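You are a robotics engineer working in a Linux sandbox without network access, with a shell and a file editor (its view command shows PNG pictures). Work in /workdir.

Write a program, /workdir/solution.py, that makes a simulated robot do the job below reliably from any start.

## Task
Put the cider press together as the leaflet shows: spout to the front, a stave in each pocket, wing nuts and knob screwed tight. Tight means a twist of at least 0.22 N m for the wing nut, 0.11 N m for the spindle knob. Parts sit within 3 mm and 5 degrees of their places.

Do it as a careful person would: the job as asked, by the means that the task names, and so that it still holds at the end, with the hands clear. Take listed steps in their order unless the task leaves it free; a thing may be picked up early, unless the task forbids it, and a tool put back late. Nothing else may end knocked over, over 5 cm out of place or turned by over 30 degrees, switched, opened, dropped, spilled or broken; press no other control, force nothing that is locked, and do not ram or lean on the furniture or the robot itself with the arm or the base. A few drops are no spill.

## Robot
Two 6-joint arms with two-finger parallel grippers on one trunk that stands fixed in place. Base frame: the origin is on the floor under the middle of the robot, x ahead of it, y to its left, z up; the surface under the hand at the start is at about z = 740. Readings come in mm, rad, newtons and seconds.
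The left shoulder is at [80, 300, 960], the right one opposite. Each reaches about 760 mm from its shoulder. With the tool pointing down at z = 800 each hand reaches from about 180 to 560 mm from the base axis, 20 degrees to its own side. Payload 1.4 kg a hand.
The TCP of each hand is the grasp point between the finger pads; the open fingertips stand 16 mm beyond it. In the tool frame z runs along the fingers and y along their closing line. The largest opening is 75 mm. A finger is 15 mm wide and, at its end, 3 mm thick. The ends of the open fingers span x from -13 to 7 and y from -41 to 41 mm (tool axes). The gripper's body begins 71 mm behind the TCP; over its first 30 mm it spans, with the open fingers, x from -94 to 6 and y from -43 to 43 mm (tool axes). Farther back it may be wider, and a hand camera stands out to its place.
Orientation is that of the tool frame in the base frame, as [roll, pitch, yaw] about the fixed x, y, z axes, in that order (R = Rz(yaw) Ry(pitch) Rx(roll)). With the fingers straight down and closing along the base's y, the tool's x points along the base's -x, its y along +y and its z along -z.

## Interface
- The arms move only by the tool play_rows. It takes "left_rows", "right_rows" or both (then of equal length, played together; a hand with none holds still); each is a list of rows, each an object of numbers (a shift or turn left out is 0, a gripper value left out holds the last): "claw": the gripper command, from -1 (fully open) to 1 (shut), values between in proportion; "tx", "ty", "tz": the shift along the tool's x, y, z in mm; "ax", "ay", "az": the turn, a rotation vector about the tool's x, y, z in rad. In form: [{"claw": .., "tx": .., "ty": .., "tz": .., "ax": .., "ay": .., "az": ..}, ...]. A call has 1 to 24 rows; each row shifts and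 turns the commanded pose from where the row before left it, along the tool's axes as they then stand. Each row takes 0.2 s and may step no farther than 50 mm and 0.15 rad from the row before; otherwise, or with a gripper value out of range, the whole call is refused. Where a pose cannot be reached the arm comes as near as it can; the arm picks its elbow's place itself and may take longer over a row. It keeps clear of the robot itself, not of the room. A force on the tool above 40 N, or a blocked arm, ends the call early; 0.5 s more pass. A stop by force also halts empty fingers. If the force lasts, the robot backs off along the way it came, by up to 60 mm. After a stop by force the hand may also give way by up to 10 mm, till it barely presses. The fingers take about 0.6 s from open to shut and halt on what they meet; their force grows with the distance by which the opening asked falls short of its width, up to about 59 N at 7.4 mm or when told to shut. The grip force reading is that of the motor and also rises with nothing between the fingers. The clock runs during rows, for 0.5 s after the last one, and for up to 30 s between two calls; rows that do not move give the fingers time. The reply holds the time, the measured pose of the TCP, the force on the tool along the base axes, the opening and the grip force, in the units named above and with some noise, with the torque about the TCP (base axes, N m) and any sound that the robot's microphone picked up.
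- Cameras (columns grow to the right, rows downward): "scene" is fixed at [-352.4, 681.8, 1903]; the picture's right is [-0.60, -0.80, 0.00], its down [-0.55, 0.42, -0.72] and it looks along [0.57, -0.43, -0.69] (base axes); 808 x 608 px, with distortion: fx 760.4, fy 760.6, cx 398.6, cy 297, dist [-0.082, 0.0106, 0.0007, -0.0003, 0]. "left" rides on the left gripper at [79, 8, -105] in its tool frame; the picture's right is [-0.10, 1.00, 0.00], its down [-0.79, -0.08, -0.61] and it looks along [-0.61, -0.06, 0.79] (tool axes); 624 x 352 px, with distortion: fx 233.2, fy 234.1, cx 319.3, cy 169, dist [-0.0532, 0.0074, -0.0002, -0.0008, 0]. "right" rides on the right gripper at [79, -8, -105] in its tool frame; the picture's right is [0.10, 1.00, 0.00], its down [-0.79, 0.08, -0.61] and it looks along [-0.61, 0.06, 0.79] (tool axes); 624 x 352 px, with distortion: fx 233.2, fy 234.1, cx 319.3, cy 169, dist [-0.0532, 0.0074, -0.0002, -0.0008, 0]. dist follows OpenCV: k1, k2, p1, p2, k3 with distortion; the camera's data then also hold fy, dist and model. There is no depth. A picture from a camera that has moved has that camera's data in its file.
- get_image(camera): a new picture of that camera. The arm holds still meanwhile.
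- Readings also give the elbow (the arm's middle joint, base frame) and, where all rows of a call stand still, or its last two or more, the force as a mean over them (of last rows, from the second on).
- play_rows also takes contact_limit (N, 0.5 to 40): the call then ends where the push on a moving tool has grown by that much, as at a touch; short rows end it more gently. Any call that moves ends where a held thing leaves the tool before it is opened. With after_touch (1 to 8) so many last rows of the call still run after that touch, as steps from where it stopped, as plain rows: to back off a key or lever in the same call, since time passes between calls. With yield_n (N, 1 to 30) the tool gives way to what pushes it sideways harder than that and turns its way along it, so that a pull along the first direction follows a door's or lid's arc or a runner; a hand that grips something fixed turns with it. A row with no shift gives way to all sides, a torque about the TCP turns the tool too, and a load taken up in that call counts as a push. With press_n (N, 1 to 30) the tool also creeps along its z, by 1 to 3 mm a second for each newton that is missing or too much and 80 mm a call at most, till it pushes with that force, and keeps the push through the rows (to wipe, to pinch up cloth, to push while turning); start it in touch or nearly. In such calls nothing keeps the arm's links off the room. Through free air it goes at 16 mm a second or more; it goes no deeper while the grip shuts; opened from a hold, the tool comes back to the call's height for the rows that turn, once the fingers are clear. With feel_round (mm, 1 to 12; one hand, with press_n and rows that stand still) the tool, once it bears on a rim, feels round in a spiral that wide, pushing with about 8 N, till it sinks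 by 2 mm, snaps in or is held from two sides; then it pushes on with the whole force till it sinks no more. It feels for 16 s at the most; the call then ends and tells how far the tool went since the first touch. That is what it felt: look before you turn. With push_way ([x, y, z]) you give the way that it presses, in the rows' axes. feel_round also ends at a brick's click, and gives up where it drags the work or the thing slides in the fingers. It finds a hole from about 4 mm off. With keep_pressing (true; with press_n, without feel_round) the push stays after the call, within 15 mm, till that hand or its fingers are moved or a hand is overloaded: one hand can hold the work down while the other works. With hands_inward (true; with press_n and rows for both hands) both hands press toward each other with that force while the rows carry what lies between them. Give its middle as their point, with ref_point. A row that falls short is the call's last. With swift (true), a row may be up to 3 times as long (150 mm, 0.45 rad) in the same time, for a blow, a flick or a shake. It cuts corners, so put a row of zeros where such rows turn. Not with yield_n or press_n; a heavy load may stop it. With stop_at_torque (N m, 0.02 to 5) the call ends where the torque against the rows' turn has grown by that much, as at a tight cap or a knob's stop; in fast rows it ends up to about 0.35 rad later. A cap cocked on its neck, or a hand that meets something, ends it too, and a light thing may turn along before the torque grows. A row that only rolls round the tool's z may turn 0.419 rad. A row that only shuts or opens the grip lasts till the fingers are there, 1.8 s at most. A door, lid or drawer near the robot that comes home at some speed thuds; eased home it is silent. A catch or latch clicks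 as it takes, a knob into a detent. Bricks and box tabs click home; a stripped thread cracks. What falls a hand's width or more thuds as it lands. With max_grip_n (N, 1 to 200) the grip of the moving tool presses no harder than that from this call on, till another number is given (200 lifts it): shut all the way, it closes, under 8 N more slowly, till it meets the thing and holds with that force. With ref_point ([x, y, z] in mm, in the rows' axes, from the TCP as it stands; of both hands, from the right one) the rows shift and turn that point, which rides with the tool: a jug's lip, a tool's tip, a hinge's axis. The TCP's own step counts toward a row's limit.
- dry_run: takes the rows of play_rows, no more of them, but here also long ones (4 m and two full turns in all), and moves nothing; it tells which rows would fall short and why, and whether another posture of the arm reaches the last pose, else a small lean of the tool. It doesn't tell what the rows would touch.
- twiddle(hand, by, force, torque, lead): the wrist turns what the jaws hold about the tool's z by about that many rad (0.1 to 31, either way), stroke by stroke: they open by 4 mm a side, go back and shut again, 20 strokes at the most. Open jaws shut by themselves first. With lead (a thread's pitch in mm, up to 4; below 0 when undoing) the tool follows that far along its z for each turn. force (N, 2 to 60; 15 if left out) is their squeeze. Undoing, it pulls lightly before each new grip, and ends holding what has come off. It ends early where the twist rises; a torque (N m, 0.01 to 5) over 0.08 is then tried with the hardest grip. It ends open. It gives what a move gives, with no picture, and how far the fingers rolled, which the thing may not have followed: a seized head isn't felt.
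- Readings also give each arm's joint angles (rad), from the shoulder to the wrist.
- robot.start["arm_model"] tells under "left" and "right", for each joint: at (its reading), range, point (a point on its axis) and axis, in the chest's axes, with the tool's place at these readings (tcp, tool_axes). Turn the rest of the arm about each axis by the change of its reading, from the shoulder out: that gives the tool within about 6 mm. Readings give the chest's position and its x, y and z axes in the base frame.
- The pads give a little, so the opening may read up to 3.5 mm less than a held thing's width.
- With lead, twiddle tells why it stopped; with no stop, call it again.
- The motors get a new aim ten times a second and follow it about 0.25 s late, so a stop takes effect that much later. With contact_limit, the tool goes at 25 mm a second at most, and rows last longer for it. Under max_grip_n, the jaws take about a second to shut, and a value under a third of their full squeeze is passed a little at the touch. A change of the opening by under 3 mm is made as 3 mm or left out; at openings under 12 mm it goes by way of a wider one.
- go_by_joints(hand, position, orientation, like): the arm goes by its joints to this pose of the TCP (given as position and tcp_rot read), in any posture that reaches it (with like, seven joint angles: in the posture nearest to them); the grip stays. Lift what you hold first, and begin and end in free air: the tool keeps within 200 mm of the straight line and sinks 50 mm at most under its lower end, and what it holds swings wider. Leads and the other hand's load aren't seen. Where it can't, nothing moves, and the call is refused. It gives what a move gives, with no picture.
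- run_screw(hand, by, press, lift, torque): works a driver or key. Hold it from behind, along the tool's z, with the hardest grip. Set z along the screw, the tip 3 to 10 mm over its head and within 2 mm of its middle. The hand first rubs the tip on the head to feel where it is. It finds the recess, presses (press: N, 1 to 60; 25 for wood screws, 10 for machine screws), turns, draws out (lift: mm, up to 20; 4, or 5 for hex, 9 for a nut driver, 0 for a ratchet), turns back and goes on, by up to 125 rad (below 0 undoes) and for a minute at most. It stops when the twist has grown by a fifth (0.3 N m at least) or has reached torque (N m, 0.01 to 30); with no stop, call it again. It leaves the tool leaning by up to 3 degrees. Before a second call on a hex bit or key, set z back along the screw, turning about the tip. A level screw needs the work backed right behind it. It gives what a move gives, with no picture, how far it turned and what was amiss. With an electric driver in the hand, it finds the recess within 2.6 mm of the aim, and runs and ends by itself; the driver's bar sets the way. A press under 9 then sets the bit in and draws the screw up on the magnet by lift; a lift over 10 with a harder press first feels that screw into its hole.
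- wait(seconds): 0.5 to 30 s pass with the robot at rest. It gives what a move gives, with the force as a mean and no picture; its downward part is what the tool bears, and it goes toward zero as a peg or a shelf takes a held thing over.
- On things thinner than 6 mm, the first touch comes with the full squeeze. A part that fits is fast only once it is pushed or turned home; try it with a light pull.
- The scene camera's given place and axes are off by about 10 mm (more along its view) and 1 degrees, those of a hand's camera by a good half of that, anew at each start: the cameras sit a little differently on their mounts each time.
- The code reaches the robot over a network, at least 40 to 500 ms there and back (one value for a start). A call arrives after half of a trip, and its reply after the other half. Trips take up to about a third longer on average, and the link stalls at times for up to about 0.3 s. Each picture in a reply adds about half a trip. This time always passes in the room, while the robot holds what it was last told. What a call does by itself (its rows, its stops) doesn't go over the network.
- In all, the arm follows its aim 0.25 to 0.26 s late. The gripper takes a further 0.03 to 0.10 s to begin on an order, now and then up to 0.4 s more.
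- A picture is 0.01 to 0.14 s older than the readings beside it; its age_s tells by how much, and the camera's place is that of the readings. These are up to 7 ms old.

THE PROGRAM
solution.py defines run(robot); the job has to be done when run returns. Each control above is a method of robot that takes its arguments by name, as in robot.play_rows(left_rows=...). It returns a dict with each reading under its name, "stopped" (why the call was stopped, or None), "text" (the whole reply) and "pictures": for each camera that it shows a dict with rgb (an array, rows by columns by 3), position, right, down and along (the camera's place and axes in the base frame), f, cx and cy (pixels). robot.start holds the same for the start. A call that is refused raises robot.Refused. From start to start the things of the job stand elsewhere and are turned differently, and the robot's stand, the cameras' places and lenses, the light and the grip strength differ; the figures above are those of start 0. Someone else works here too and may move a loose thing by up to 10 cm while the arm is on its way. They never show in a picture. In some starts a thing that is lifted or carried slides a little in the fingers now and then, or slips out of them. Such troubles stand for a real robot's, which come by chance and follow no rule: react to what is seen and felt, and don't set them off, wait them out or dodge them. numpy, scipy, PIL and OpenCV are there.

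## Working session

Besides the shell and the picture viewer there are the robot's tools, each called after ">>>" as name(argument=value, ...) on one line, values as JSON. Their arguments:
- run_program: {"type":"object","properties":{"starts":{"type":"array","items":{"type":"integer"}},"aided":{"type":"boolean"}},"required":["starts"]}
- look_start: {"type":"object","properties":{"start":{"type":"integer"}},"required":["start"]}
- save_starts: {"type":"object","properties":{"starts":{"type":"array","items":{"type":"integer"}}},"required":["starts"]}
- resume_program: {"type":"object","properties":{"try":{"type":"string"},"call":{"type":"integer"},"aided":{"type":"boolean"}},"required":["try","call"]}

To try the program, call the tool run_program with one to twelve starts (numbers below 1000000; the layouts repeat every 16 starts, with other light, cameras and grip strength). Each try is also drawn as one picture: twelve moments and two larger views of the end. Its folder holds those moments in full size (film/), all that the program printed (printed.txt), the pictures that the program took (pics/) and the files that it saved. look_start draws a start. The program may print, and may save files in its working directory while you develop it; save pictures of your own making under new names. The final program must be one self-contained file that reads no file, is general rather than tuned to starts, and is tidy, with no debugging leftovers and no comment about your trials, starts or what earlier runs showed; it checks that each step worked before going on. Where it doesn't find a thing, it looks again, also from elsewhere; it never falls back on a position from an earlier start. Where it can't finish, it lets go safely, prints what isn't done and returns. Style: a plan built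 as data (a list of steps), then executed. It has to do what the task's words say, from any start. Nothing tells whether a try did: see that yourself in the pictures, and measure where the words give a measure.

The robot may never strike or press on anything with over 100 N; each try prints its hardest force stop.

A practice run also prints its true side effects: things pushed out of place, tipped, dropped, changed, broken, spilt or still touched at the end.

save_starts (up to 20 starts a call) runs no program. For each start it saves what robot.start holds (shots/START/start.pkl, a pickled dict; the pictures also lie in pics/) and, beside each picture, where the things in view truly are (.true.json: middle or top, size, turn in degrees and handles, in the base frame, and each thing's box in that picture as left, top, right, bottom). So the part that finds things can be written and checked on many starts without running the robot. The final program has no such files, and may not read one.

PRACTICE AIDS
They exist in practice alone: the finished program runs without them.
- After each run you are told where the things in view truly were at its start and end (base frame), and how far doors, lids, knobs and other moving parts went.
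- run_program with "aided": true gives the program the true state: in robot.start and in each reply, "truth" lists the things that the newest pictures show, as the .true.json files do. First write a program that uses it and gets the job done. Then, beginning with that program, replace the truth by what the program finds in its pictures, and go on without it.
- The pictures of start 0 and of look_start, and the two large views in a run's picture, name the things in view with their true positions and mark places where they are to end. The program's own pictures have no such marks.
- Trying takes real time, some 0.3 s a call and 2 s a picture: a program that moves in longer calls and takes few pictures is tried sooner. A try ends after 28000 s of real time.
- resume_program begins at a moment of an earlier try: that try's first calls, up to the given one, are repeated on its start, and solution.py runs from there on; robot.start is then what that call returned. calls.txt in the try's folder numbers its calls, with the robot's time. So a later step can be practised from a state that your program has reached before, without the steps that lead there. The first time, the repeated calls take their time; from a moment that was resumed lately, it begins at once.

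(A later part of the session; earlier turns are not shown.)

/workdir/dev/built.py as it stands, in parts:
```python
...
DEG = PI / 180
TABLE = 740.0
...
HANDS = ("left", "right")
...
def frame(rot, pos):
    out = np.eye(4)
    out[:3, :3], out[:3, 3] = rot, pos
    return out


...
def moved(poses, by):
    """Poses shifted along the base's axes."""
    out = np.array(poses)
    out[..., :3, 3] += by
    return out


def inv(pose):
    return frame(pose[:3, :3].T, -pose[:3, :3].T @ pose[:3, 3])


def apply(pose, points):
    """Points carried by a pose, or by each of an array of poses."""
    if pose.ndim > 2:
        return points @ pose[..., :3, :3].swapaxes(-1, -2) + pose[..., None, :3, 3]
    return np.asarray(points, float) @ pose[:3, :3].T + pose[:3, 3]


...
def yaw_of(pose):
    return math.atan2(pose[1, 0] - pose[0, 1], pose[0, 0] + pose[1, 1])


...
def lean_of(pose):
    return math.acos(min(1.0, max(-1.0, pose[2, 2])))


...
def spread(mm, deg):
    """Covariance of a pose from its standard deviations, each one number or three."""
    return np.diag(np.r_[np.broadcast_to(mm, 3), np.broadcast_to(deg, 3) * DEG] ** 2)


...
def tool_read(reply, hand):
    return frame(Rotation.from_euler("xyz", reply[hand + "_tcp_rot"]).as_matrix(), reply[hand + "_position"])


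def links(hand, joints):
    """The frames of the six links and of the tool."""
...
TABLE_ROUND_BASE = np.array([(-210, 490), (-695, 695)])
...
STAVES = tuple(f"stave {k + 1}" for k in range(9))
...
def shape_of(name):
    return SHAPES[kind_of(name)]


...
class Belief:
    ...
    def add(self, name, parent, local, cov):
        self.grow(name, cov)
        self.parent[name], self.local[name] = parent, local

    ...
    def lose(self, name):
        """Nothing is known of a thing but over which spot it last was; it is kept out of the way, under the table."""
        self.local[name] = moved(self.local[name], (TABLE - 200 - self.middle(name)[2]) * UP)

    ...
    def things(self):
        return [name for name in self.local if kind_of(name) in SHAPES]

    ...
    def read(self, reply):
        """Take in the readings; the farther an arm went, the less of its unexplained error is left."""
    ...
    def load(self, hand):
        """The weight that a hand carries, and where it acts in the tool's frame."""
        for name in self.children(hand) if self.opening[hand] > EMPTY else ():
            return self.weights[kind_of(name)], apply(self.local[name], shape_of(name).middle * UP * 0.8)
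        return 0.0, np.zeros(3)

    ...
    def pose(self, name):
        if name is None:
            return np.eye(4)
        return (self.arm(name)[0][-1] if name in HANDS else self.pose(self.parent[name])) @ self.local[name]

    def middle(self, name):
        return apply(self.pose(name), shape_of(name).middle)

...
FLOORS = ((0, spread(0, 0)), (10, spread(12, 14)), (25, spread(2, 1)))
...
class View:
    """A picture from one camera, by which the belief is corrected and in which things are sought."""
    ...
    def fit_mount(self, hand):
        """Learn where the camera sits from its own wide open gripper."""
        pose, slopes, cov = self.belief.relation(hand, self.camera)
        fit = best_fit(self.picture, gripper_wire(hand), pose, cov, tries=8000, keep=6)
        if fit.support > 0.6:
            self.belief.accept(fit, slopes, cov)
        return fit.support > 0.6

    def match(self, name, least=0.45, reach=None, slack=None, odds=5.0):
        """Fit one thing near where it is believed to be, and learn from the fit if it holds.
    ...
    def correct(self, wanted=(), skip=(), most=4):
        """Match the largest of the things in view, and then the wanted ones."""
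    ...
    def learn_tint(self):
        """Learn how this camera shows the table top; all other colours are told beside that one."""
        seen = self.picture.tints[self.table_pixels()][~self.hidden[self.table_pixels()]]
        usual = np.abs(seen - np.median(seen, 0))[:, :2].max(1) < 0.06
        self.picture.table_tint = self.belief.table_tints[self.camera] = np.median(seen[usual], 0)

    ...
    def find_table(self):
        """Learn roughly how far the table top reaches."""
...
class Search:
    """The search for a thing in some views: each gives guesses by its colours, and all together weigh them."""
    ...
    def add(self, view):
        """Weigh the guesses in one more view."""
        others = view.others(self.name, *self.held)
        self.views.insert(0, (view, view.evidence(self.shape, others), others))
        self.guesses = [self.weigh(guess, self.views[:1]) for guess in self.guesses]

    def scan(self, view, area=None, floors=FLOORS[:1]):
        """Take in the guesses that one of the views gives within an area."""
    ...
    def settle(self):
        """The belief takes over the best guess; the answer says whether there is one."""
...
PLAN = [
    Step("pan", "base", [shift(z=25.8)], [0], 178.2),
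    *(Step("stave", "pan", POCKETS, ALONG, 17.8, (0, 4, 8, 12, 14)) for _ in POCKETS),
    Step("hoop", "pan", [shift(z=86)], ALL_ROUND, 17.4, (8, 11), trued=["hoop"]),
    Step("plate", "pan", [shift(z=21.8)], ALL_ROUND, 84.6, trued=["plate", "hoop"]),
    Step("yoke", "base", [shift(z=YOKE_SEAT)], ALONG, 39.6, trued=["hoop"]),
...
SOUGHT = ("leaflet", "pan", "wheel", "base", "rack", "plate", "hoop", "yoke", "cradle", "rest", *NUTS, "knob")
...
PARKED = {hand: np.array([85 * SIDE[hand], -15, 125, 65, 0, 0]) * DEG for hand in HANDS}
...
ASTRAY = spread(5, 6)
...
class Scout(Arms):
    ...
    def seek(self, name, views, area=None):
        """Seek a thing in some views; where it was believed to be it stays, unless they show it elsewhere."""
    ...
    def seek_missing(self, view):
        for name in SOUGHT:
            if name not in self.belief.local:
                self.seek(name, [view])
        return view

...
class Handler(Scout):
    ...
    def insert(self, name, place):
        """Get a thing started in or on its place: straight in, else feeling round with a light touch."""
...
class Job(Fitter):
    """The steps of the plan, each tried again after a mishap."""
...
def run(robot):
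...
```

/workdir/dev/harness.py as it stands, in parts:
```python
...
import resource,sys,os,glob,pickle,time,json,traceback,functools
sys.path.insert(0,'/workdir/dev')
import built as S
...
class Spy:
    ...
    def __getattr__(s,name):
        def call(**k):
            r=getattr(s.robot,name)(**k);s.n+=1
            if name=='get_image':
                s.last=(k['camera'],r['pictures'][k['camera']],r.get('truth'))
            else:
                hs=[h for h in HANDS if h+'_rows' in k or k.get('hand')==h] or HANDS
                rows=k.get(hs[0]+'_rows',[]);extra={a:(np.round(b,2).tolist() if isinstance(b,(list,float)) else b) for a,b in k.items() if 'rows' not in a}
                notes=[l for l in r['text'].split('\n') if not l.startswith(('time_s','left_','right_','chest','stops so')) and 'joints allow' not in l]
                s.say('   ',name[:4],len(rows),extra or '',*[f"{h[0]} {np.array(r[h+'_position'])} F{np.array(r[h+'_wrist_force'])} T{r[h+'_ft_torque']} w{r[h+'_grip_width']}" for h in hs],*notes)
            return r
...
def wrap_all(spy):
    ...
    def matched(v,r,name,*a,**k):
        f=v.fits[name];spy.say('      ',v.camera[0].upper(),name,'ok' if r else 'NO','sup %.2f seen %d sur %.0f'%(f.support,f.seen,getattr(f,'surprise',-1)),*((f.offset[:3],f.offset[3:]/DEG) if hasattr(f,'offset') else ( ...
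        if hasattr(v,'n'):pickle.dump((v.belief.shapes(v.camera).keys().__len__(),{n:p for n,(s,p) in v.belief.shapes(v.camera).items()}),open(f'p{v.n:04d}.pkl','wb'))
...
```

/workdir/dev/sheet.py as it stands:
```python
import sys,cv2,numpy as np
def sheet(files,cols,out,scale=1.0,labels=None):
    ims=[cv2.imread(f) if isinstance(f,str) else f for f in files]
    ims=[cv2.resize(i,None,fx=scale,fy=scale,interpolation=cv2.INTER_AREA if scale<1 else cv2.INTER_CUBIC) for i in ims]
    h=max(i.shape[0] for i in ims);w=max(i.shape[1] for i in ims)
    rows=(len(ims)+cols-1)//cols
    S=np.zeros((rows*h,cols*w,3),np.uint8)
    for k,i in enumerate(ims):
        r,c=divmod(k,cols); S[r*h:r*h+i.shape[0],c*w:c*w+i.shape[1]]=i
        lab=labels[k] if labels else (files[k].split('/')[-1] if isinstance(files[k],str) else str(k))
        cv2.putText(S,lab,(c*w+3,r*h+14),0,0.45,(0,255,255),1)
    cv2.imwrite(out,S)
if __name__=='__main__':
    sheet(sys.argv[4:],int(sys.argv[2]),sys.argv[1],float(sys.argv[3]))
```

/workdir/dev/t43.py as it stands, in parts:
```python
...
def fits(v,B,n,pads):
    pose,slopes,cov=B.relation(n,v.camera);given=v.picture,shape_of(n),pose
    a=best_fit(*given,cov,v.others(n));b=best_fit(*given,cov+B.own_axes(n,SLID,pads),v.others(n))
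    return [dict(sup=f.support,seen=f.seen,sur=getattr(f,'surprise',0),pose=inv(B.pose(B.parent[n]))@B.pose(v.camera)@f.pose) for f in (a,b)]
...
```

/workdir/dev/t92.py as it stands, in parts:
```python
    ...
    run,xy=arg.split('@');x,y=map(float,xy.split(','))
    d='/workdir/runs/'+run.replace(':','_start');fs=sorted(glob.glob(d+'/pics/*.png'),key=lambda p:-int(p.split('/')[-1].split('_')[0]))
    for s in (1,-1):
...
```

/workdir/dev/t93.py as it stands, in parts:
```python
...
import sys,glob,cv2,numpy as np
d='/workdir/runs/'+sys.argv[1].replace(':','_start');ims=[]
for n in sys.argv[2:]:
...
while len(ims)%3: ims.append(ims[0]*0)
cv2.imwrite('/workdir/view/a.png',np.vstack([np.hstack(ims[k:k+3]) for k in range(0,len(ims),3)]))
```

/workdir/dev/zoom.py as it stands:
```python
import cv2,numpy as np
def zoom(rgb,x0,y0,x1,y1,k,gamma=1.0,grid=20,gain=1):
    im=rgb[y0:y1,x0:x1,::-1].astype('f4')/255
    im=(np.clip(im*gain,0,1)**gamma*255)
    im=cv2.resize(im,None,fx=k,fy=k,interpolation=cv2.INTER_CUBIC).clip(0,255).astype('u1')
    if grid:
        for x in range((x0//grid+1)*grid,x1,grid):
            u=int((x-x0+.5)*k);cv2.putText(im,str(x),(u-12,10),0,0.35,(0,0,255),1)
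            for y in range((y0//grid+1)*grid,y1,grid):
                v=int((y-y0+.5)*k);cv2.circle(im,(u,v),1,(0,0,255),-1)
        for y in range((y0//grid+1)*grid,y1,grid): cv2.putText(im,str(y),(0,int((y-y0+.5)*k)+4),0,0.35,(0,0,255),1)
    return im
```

```bash
cd /workdir && cat > dev/replay.py <<'EOF'
"""Offline replay of a self-contained run's pictures."""
import sys,glob,json,pickle
sys.path.insert(0,'/workdir/dev')
import harness
from harness import *
import viz
viz.__dict__.update({k:v for k,v in S.__dict__.items() if not k.startswith('__') and k not in ('draw',)})
class Replay:
    def __init__(s,run):
        s.d='/workdir/runs/'+run.replace(':','_start');s.start=pickle.load(open('/workdir/shots/%s/start.pkl'%run.split(':')[1],'rb'))
        s.job=Job(s);s.B=s.job.belief;s.reply=dict(s.start)
        s.mount={}
        for h in HANDS:
            p=s.start['pictures'][h];s.mount[h]=inv(tool_read(s.start,h))@s.campose(p)
    def campose(s,p):
        a,_,b=np.linalg.svd(np.c_[p['right'],p['down'],p['along']]);return frame(a@b,p['position'])
    def put(s,h,T,w=75.):
        s.reply[h+'_position']=T[:3,3];s.reply[h+'_tcp_rot']=Rotation.from_matrix(T[:3,:3]).as_euler('xyz');s.reply[h+'_grip_width']=w;s.B.read(s.reply)
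    def view(s,n,w=75.):
        f=glob.glob(s.d+'/pics/%03d_*.png'%n)[0];cam=f.split('_')[-1][:-4];j=json.load(open(f[:-3]+'json'));j['rgb']=cv2.imread(f)[...,::-1]
        if cam in HANDS: s.put(cam,s.campose(j)@inv(s.mount[cam]),w)
        return View(s.B,cam,j)
    def survey(s):
        job,B=s.job,s.B
        for h in HANDS: View(B,h,s.start['pictures'][h]).fit_mount(h);s.put(h,links(h,PARKED[h])[-1])
        ns=[n for n in sorted({int(f.split('/')[-1].split('_')[0]) for f in glob.glob(s.d+'/pics/*.png')}) if n][:8]
        sc=s.view(ns[0]);sc.learn_tint();sc.find_table();views=[job.seek_missing(sc)]
        for k,n in enumerate(ns[1:7]):
            v=s.view(n)
            if k<2:v.learn_tint()
            v.correct(most=8);views.append(job.seek_missing(v))
        sc=s.view(ns[7]);sc.correct(most=8)
        for name in SOUGHT[1:]: job.seek(name,[*views,sc])
        B.table=B.pose('base')[:2,3:]+TABLE_ROUND_BASE
    def seat(s,upto):
        B=s.B;k=0
        for step in PLAN[:upto]:
            name=step.name
            seat=step.seats[0]
            if name=='stave': name,seat=STAVES[k],step.seats[k];k+=1
            B.add(name,step.on,seat,spread(1,1))
    def draw(s,v,label=''):
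        back=inv(v.eye);im=viz.draw({n:(shape_of(n),back@s.B.pose(n)) for n in s.B.things()},v.picture,flip=False)
        cv2.putText(im,label,(5,16),0,.6,(255,0,0),2);return im
def say(name,v):
    f=v.fits[name];print('  ',v.camera,name,f.good,'sup %.2f seen %d sur %.0f'%(f.support,f.seen,f.surprise))
def show(ims,path='/workdir/view/a.png'):
    ims=[cv2.resize(i,(624,352)) for i in ims]
    while len(ims)%3: ims.append(ims[0]*0)
    cv2.imwrite(path,np.vstack([np.hstack(ims[k:k+3]) for k in range(0,len(ims),3)])[...,::-1])
def tell(B,P,name='yoke'): return '%s yaw %.0f lean %.0f'%(apply(P,shape_of(name).middle).round(),yaw_of(P)/DEG,lean_of(P)/DEG)
EOF
cat > dev/t94.py <<'EOF'
from replay import *
R=Replay('055:168');R.survey();B=R.B
for n in B.things():
    if B.parent[n] is None: print(n,tell(B,B.pose(n),n))
R.seat(12);ims=[]
for n in (430,434,442,447,450,453):
    v=R.view(n);v.correct(most=5);print(n,{k:round(f.support,2) for k,f in v.fits.items()})
for n in (456,458):
    v=R.view(n,50);v.correct(skip=['yoke']);v.match('yoke',slack=ASTRAY);say('yoke',v);ims.append(R.draw(v,str(n)))
print(tell(B,B.pose('yoke')))
pickle.dump((B,R.reply),open('/tmp/r168.pkl','wb'))
show(ims)
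EOF
cd dev && ulimit -v 2500000 && OMP_NUM_THREADS=1 python t94.py; python -c "
import json
for t in json.load(open('../shots/168/pics/000_scene.true.json'))['things']: print(t)
" | cut -c1-200
```

```text
leaflet [ 857. -246.  870.] yaw -8 lean 1
pan [ 409. -226.  752.] yaw 9 lean 0
wheel [ 612. -140.  746.] yaw 61 lean 0
base [495. 100. 848.] yaw -0 lean 0
rack [368. 337. 753.] yaw 1 lean 0
plate [479. 557. 790.] yaw -2 lean 0
hoop [565. 358. 750.] yaw 3 lean 0
yoke [713. 160. 791.] yaw 56 lean 1
cradle [631.  99. 754.] yaw -0 lean 0
rest [336.  85. 747.] yaw 167 lean 0
nut 1 [348. -17. 748.] yaw -158 lean 96
nut 2 [377. 211. 751.] yaw 79 lean 0
knob [ 572. -361.  751.] yaw -0 lean 0
430 {'base': np.float64(0.72), 'hoop': np.float64(0.52), 'pan': np.float64(0.73), 'plate': np.float64(0.63), 'yoke': np.float64(0.77)}
434 {'base': np.float64(0.71), 'hoop': np.float64(0.51), 'pan': np.float64(0.7), 'plate': np.float64(0.6), 'yoke': np.float64(0.76)}
442 {'base': np.float64(0.59), 'pan': np.float64(0.46), 'hoop': np.float64(0.65), 'yoke': np.float64(0.79), 'rack': np.float64(0.94)}
447 {'base': np.float64(0.82), 'hoop': np.float64(0.62), 'pan': np.float64(0.54), 'plate': np.float64(0.68), 'rack': np.float64(0.79)}
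450 {'base': np.float64(0.75), 'hoop': np.float64(0.64), 'pan': np.float64(0.52), 'rack': np.float64(0.98), 'yoke': np.float64(0.74)}
453 {'base': np.float64(0.8), 'hoop': np.float64(0.71), 'pan': np.float64(0.54), 'plate': np.float64(0.75), 'rack': np.float64(0.8)}
   left camera yoke True sup 0.71 seen 289 sur 3
   left camera yoke True sup 0.74 seen 310 sur 2
[713. 160. 791.] yaw 56 lean 0
{'name': 'juice pan', 'centre': [410.0, -226.0, 752.0], 'size': [236.0, 184.0, 24.0], 'yaw': -81.0, 'tilt': 0, 'foot_top_z': [740.0, 764.0], 'box': [437, 369, 542, 447]}
{'name': 'oak stave', 'centre': [333.0, 405.0, 796.0], 'size': [10.0, 32.0, 100.0], 'yaw': -89.0, 'tilt': 0, 'foot_top_z': [746.0, 846.0], 'box': [227, 194, 244, 231]}
{'name': 'oak stave', 'centre': [334.0, 371.0, 796.0], 'size': [10.0, 32.0, 100.0], 'yaw': -89.0, 'tilt': 0, 'foot_top_z': [746.0, 846.0], 'box': [236, 202, 253, 239]}
{'name': 'oak stave', 'centre': [334.0, 337.0, 796.0], 'size': [10.0, 32.0, 100.0], 'yaw': -89.0, 'tilt': 0, 'foot_top_z': [746.0, 846.0], 'box': [245, 211, 262, 247]}
{'name': 'oak stave', 'centre': [335.0, 303.0, 796.0], 'size': [10.0, 32.0, 100.0], 'yaw': -89.0, 'tilt': 0, 'foot_top_z': [746.0, 846.0], 'box': [254, 219, 272, 257]}
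{'name': 'oak stave', 'centre': [335.0, 269.0, 796.0], 'size': [10.0, 32.0, 100.0], 'yaw': -89.0, 'tilt': 0, 'foot_top_z': [746.0, 846.0], 'box': [263, 229, 286, 266]}
{'name': 'oak stave', 'centre': [400.0, 389.0, 796.0], 'size': [10.0, 32.0, 100.0], 'yaw': -89.0, 'tilt': 0, 'foot_top_z': [746.0, 846.0], 'box': [258, 184, 275, 219]}
{'name': 'oak stave', 'centre': [400.0, 355.0, 796.0], 'size': [10.0, 32.0, 100.0], 'yaw': -89.0, 'tilt': 0, 'foot_top_z': [746.0, 846.0], 'box': [267, 192, 283, 228]}
{'name': 'oak stave', 'centre': [401.0, 321.0, 796.0], 'size': [10.0, 32.0, 100.0], 'yaw': -89.0, 'tilt': 0, 'foot_top_z': [746.0, 846.0], 'box': [276, 200, 293, 237]}
{'name': 'oak stave', 'centre': [401.0, 287.0, 796.0], 'size': [10.0, 32.0, 100.0], 'yaw': -89.0, 'tilt': 0, 'foot_top_z': [746.0, 846.0], 'box': [286, 211, 306, 245]}
{'name': 'basket hoop', 'centre': [565.0, 359.0, 750.0], 'size': [136.0, 134.0, 21.0], 'yaw': -113.0, 'tilt': 0, 'foot_top_z': [740.0, 761.0], 'box': [310, 171, 369, 217]}
{'name': 'pressing plate', 'centre': [477.0, 557.0, 790.0], 'size': [94.0, 94.0, 100.0], 'yaw': -158.0, 'tilt': 0, 'foot_top_z': [740.0, 840.0], 'box': [241, 135, 273, 184]}
{'name': 'press yoke', 'centre': [713.0, 161.0, 791.0], 'size': [244.0, 34.0, 102.0], 'yaw': 146.0, 'tilt': 0, 'foot_top_z': [740.0, 842.0], 'box': [390, 175, 501, 216]}
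{'name': 'post washer', 'centre': [342.0, 110.0, 755.0], 'size': [26.0, 26.0, 2.0], 'yaw': -103.0, 'tilt': 0, 'foot_top_z': [754.0, 756.0], 'box': [321, 301, 334, 313]}
{'name': 'post washer', 'centre': [330.0, 60.0, 755.0], 'size': [26.0, 26.0, 2.0], 'yaw': -103.0, 'tilt': 0, 'foot_top_z': [754.0, 756.0], 'box': [331, 321, 345, 332]}
{'name': 'hand wheel', 'centre': [613.0, -140.0, 746.0], 'size': [112.0, 112.0, 17.0], 'yaw': 61.0, 'tilt': 0, 'foot_top_z': [738.0, 755.0]}
```

```bash
cd /workdir/dev && cat > t95.py <<'EOF'
from replay import *
R=Replay('055:168');B0,R.reply=pickle.load(open('/tmp/r168.pkl','rb'));R.B.__dict__.update(B0.__dict__);B=R.B
B.local['yoke']=moved(B.local['yoke'],[float(a) for a in sys.argv[1:3]]+[100]);B.lose('yoke')
near=B.middle('yoke');near[2]=TABLE
search=Search(B,'yoke');ims=[]
for n in (472,476,478):
    v=R.view(n);v.correct(most=3);search.add(v);search.scan(v);search.scan(v,near[:2,None]+(-150,150),FLOORS[1:])
    print(n,{k:round(f.support,2) for k,f in v.fits.items()})
    for g in sorted(search.guesses,key=lambda g:-g.merit)[:6]: print('   %.0f'%g.merit,tell(B,g.pose))
    if n==int(sys.argv[3]): print(search.settle());print(tell(B,B.pose('yoke')));break
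ims+=[R.draw(x[0]) for x in search.views[::-1]]
for n in (478,481,484,486,488,490)[int(sys.argv[3])==478:]:
    v=R.view(n,75 if n not in(484,490) else 45);v.correct(skip=['yoke'],most=3);v.match('yoke',slack=ASTRAY);say('yoke',v);print(n,tell(B,B.pose('yoke')));ims.append(R.draw(v,str(n)))
show(ims)
EOF
ulimit -v 2500000 && OMP_NUM_THREADS=1 python t95.py -30 20 476
```

```text
472 {'base': np.float64(0.79), 'pan': np.float64(0.48), 'hoop': np.float64(0.89)}
   23 [852.  17. 777.] yaw -107 lean 90
   11 [788. -56. 764.] yaw -143 lean 90
   3 [902. -24. 767.] yaw 48 lean 90
   0 [1072.  482. 1419.] yaw 168 lean 0
476 {'base': np.float64(0.74), 'hoop': np.float64(0.85), 'pan': np.float64(0.51)}
   0 [1072.  482. 1419.] yaw 168 lean 0
   -21 [852.  17. 777.] yaw -107 lean 90
   -38 [902. -24. 767.] yaw 48 lean 90
   -83 [788. -56. 764.] yaw -143 lean 90
False
[683. 180. 540.] yaw 56 lean 0
   left camera yoke False sup 0.00 seen 0 sur 0
478 [683. 180. 540.] yaw 56 lean 0
   right camera yoke False sup 0.00 seen 0 sur 0
481 [683. 180. 540.] yaw 56 lean 0
   left camera yoke False sup 0.04 seen 247 sur 5
484 [683. 180. 540.] yaw 56 lean 0
   left camera yoke False sup 0.00 seen 0 sur 0
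486 [683. 180. 540.] yaw 56 lean 0
   right camera yoke False sup 0.00 seen 0 sur 0
488 [683. 180. 540.] yaw 56 lean 0
   left camera yoke False sup 0.08 seen 376 sur 2
490 [683. 180. 540.] yaw 56 lean 0
```

View /workdir/view/a.png

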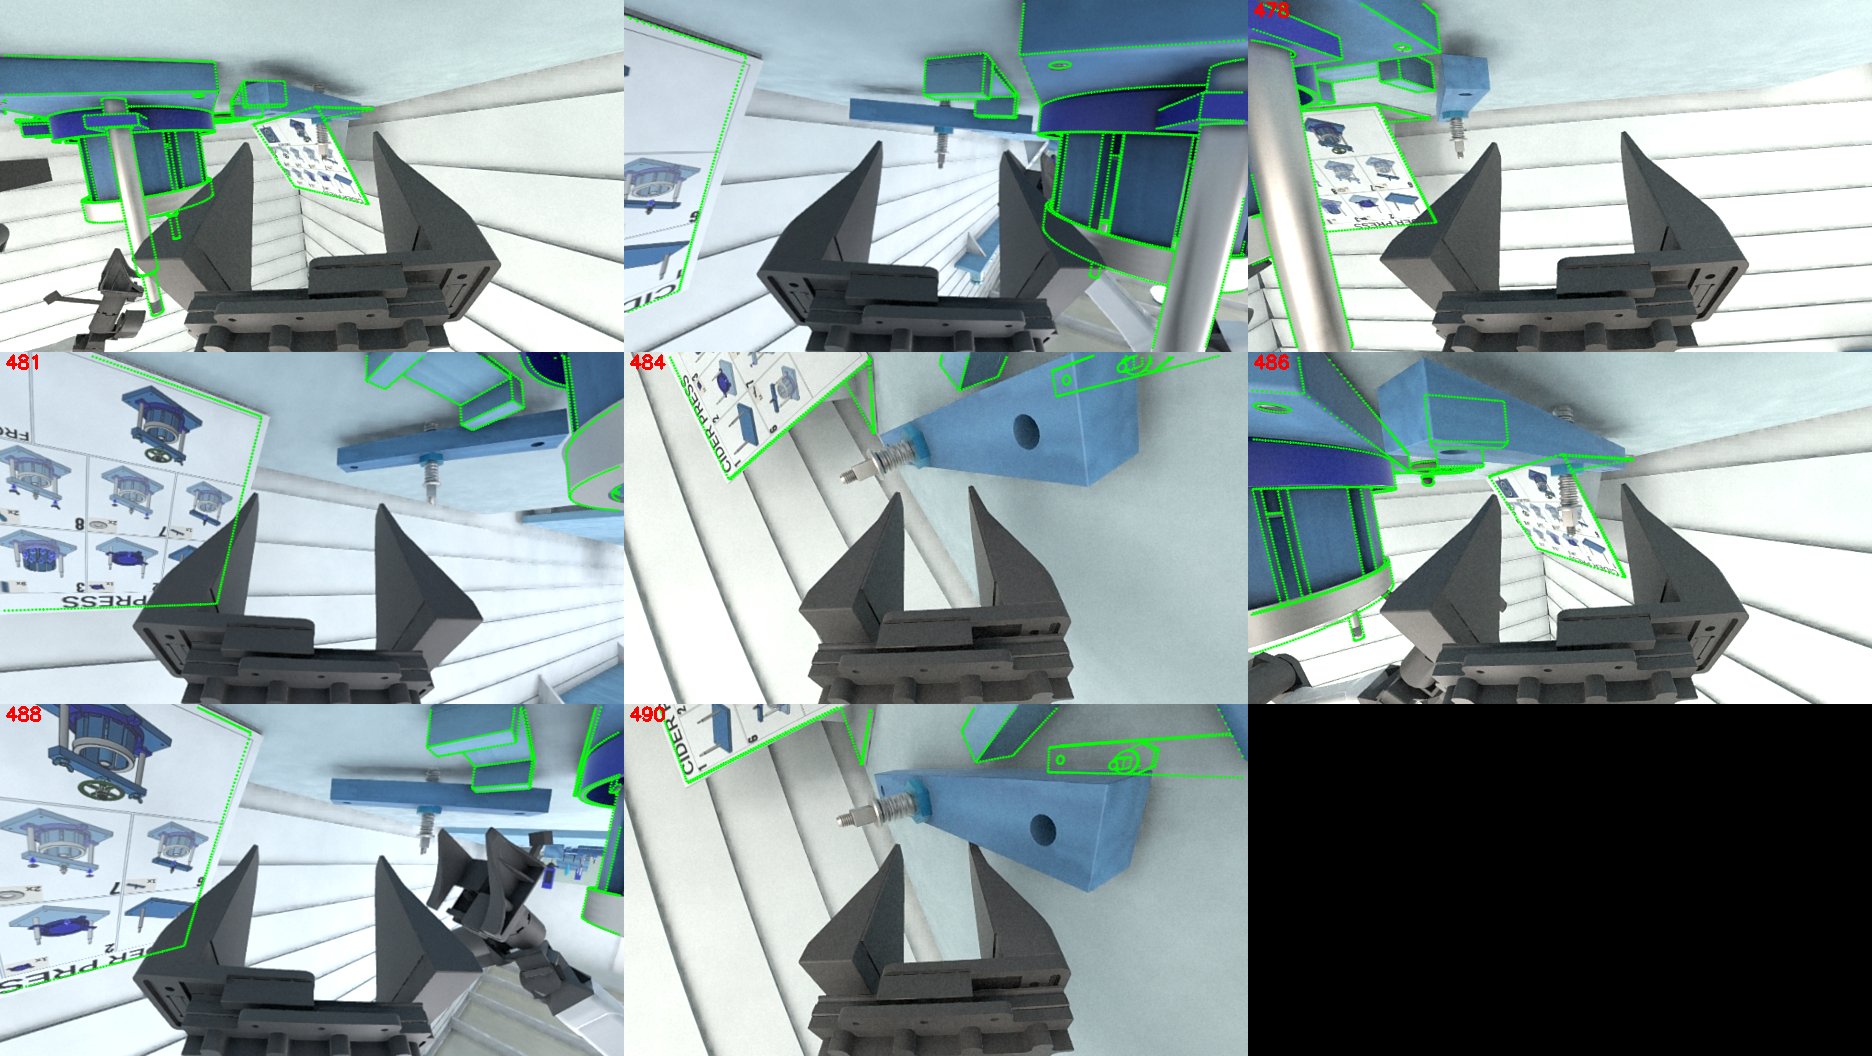

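```bash
cd /workdir/dev && sed -i 's/for k in range(0,len(ims),3)\])\[...,::-1\])/for k in range(0,len(ims),3)]))/' replay.py && ulimit -v 2500000 && OMP_NUM_THREADS=1 python t95.py -30 20 478; cat ../src/k_paths.py | sed -n 55,111p
```

```text
472 {'base': np.float64(0.79), 'pan': np.float64(0.48), 'hoop': np.float64(0.89)}
   23 [852.  17. 777.] yaw -107 lean 90
   11 [788. -56. 764.] yaw -143 lean 90
   3 [902. -24. 767.] yaw 48 lean 90
   0 [1072.  482. 1419.] yaw 168 lean 0
476 {'base': np.float64(0.74), 'hoop': np.float64(0.85), 'pan': np.float64(0.51)}
   0 [1072.  482. 1419.] yaw 168 lean 0
   -21 [852.  17. 777.] yaw -107 lean 90
   -38 [902. -24. 767.] yaw 48 lean 90
   -83 [788. -56. 764.] yaw -143 lean 90
478 {'base': np.float64(0.76), 'stave 2': 0.0, 'cradle': np.float64(0.86), 'stave 3': 0.0, 'stave 1': 0.0, 'pan': np.float64(0.61)}
   0 [1072.  482. 1419.] yaw 168 lean 0
   -1 [573. 145. 769.] yaw -82 lean 90
   -2 [564. 144. 770.] yaw -71 lean 91
   -21 [852.  17. 777.] yaw -107 lean 90
   -38 [902. -24. 767.] yaw 48 lean 90
   -83 [788. -56. 764.] yaw -143 lean 90
False
[683. 180. 540.] yaw 56 lean 0
   right camera yoke False sup 0.00 seen 0 sur 0
481 [683. 180. 540.] yaw 56 lean 0
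   left camera yoke False sup 0.04 seen 247 sur 5
484 [683. 180. 540.] yaw 56 lean 0
   left camera yoke False sup 0.00 seen 0 sur 0
486 [683. 180. 540.] yaw 56 lean 0
   right camera yoke False sup 0.00 seen 0 sur 0
488 [683. 180. 540.] yaw 56 lean 0
   left camera yoke False sup 0.08 seen 376 sur 2
490 [683. 180. 540.] yaw 56 lean 0
        checked = set()
        for attempt in range(400):
            far, before = dijkstra(lengths, False, 0, True)
            if np.isinf(far[1]):
                break
            chain = [1]
            while chain[-1]:
                chain.append(before[chain[-1]])
            for a, b in zip(chain, chain[1:]):
                if (a, b) not in checked:
                    checked |= {(a, b), (b, a)}
                    worst = pinch(joint_line(hand, pool[a], pool[b], 12))
                    lengths[a, b] = lengths[b, a] = lengths[a, b] * (1 + 10 * worst.mean()) + 3 * worst.max() ** 2
                    if worst.max() > (attempt > 300):
                        break
            else:
                return pool[chain[::-1]]
    return None


def view_worth(camera, points, blockers, unlike, steep):
    """How well a camera sees the points: from near, from the side or steeply, and not as another camera does."""
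    seen = apply(inv(camera), points)
    shown = (np.abs(seen[:, :2]) < seen[:, 2:] * (1.1, 0.65)).all(1)
    for shape, pose in blockers:
        back = inv(pose)
        shown[shown] = ~shape.hides(apply(back, camera[:3, 3]), apply(back, points[shown]))
    sight = points.mean(0) - camera[:3, 3]
    askew = 1.0 if unlike is None else 0.35 + length(np.cross(unit(sight * (1, 1, 0)), unit(unlike * (1, 1, 0))))
    slope = min(-unit(sight)[2], 0.85) ** 3 if steep else 0.6 + length(unit(sight)[:2])
    return shown.mean() * 200 / length(sight) * askew * slope


def find_views(belief, hand, points, unlike=None, keep_off=(), steep=False):
    """Postures from which a hand's camera sees some points, the best first; None stands for staying put."""
    middle, mount = points.mean(0), belief.local[hand + " camera"]
    room = Room(belief, hand, (), True, keep_off)
    tools = []
    for heading, tilt, far, aside in itertools.product(degrees(-120, 120, 20), degrees(-30, 75, 15), (190, 250, 330),
                                                       (-0.5, 0, 0.5)):
        tool = tool_pose((0, 0, 0), heading, tilt)
        tools.append(moved(tool, middle - apply(tool @ mount, far * unit(np.array([aside, -0.33, 1])))))
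    tools = np.array(tools)
    tools = tools[joint_room(belief.joints_to_read(hand, tools)) > 0.1]
    hopes = np.array([view_worth(tool @ mount, middle[None], (), unlike, steep) for tool in tools])
    tools = tools[np.argsort(-hopes * np.random.default_rng(0).uniform(0.6, 1, len(hopes)))[:260]]
    tools = np.r_[[belief.pose(hand)], tools]
    clear = room.clearance(tools, FULL_OPENING) > PATH_ROOM + 4
    blockers = [(shape_of(name), belief.pose(name)) for name in belief.things()
                if length(belief.pose(name)[:3, 3] - middle) < shape_of(name).radius + 200]
    blockers += arm_shapes(belief.arm(OTHER[hand])[0], belief.opening[OTHER[hand]])
    rated = []
    for k in np.flatnonzero(clear)[:45]:
        own = gripper_shape(round(FULL_OPENING), 2.0), tools[k]
        worth = view_worth(tools[k] @ mount, points, [*blockers, own], unlike, steep)
        rated.append((worth * (1 if k else 1.25), belief.joints_to_read(hand, tools[k]) if k else None))
    return [joints for worth, joints in sorted(rated, key=lambda item: -item[0]) if worth > 0]
```

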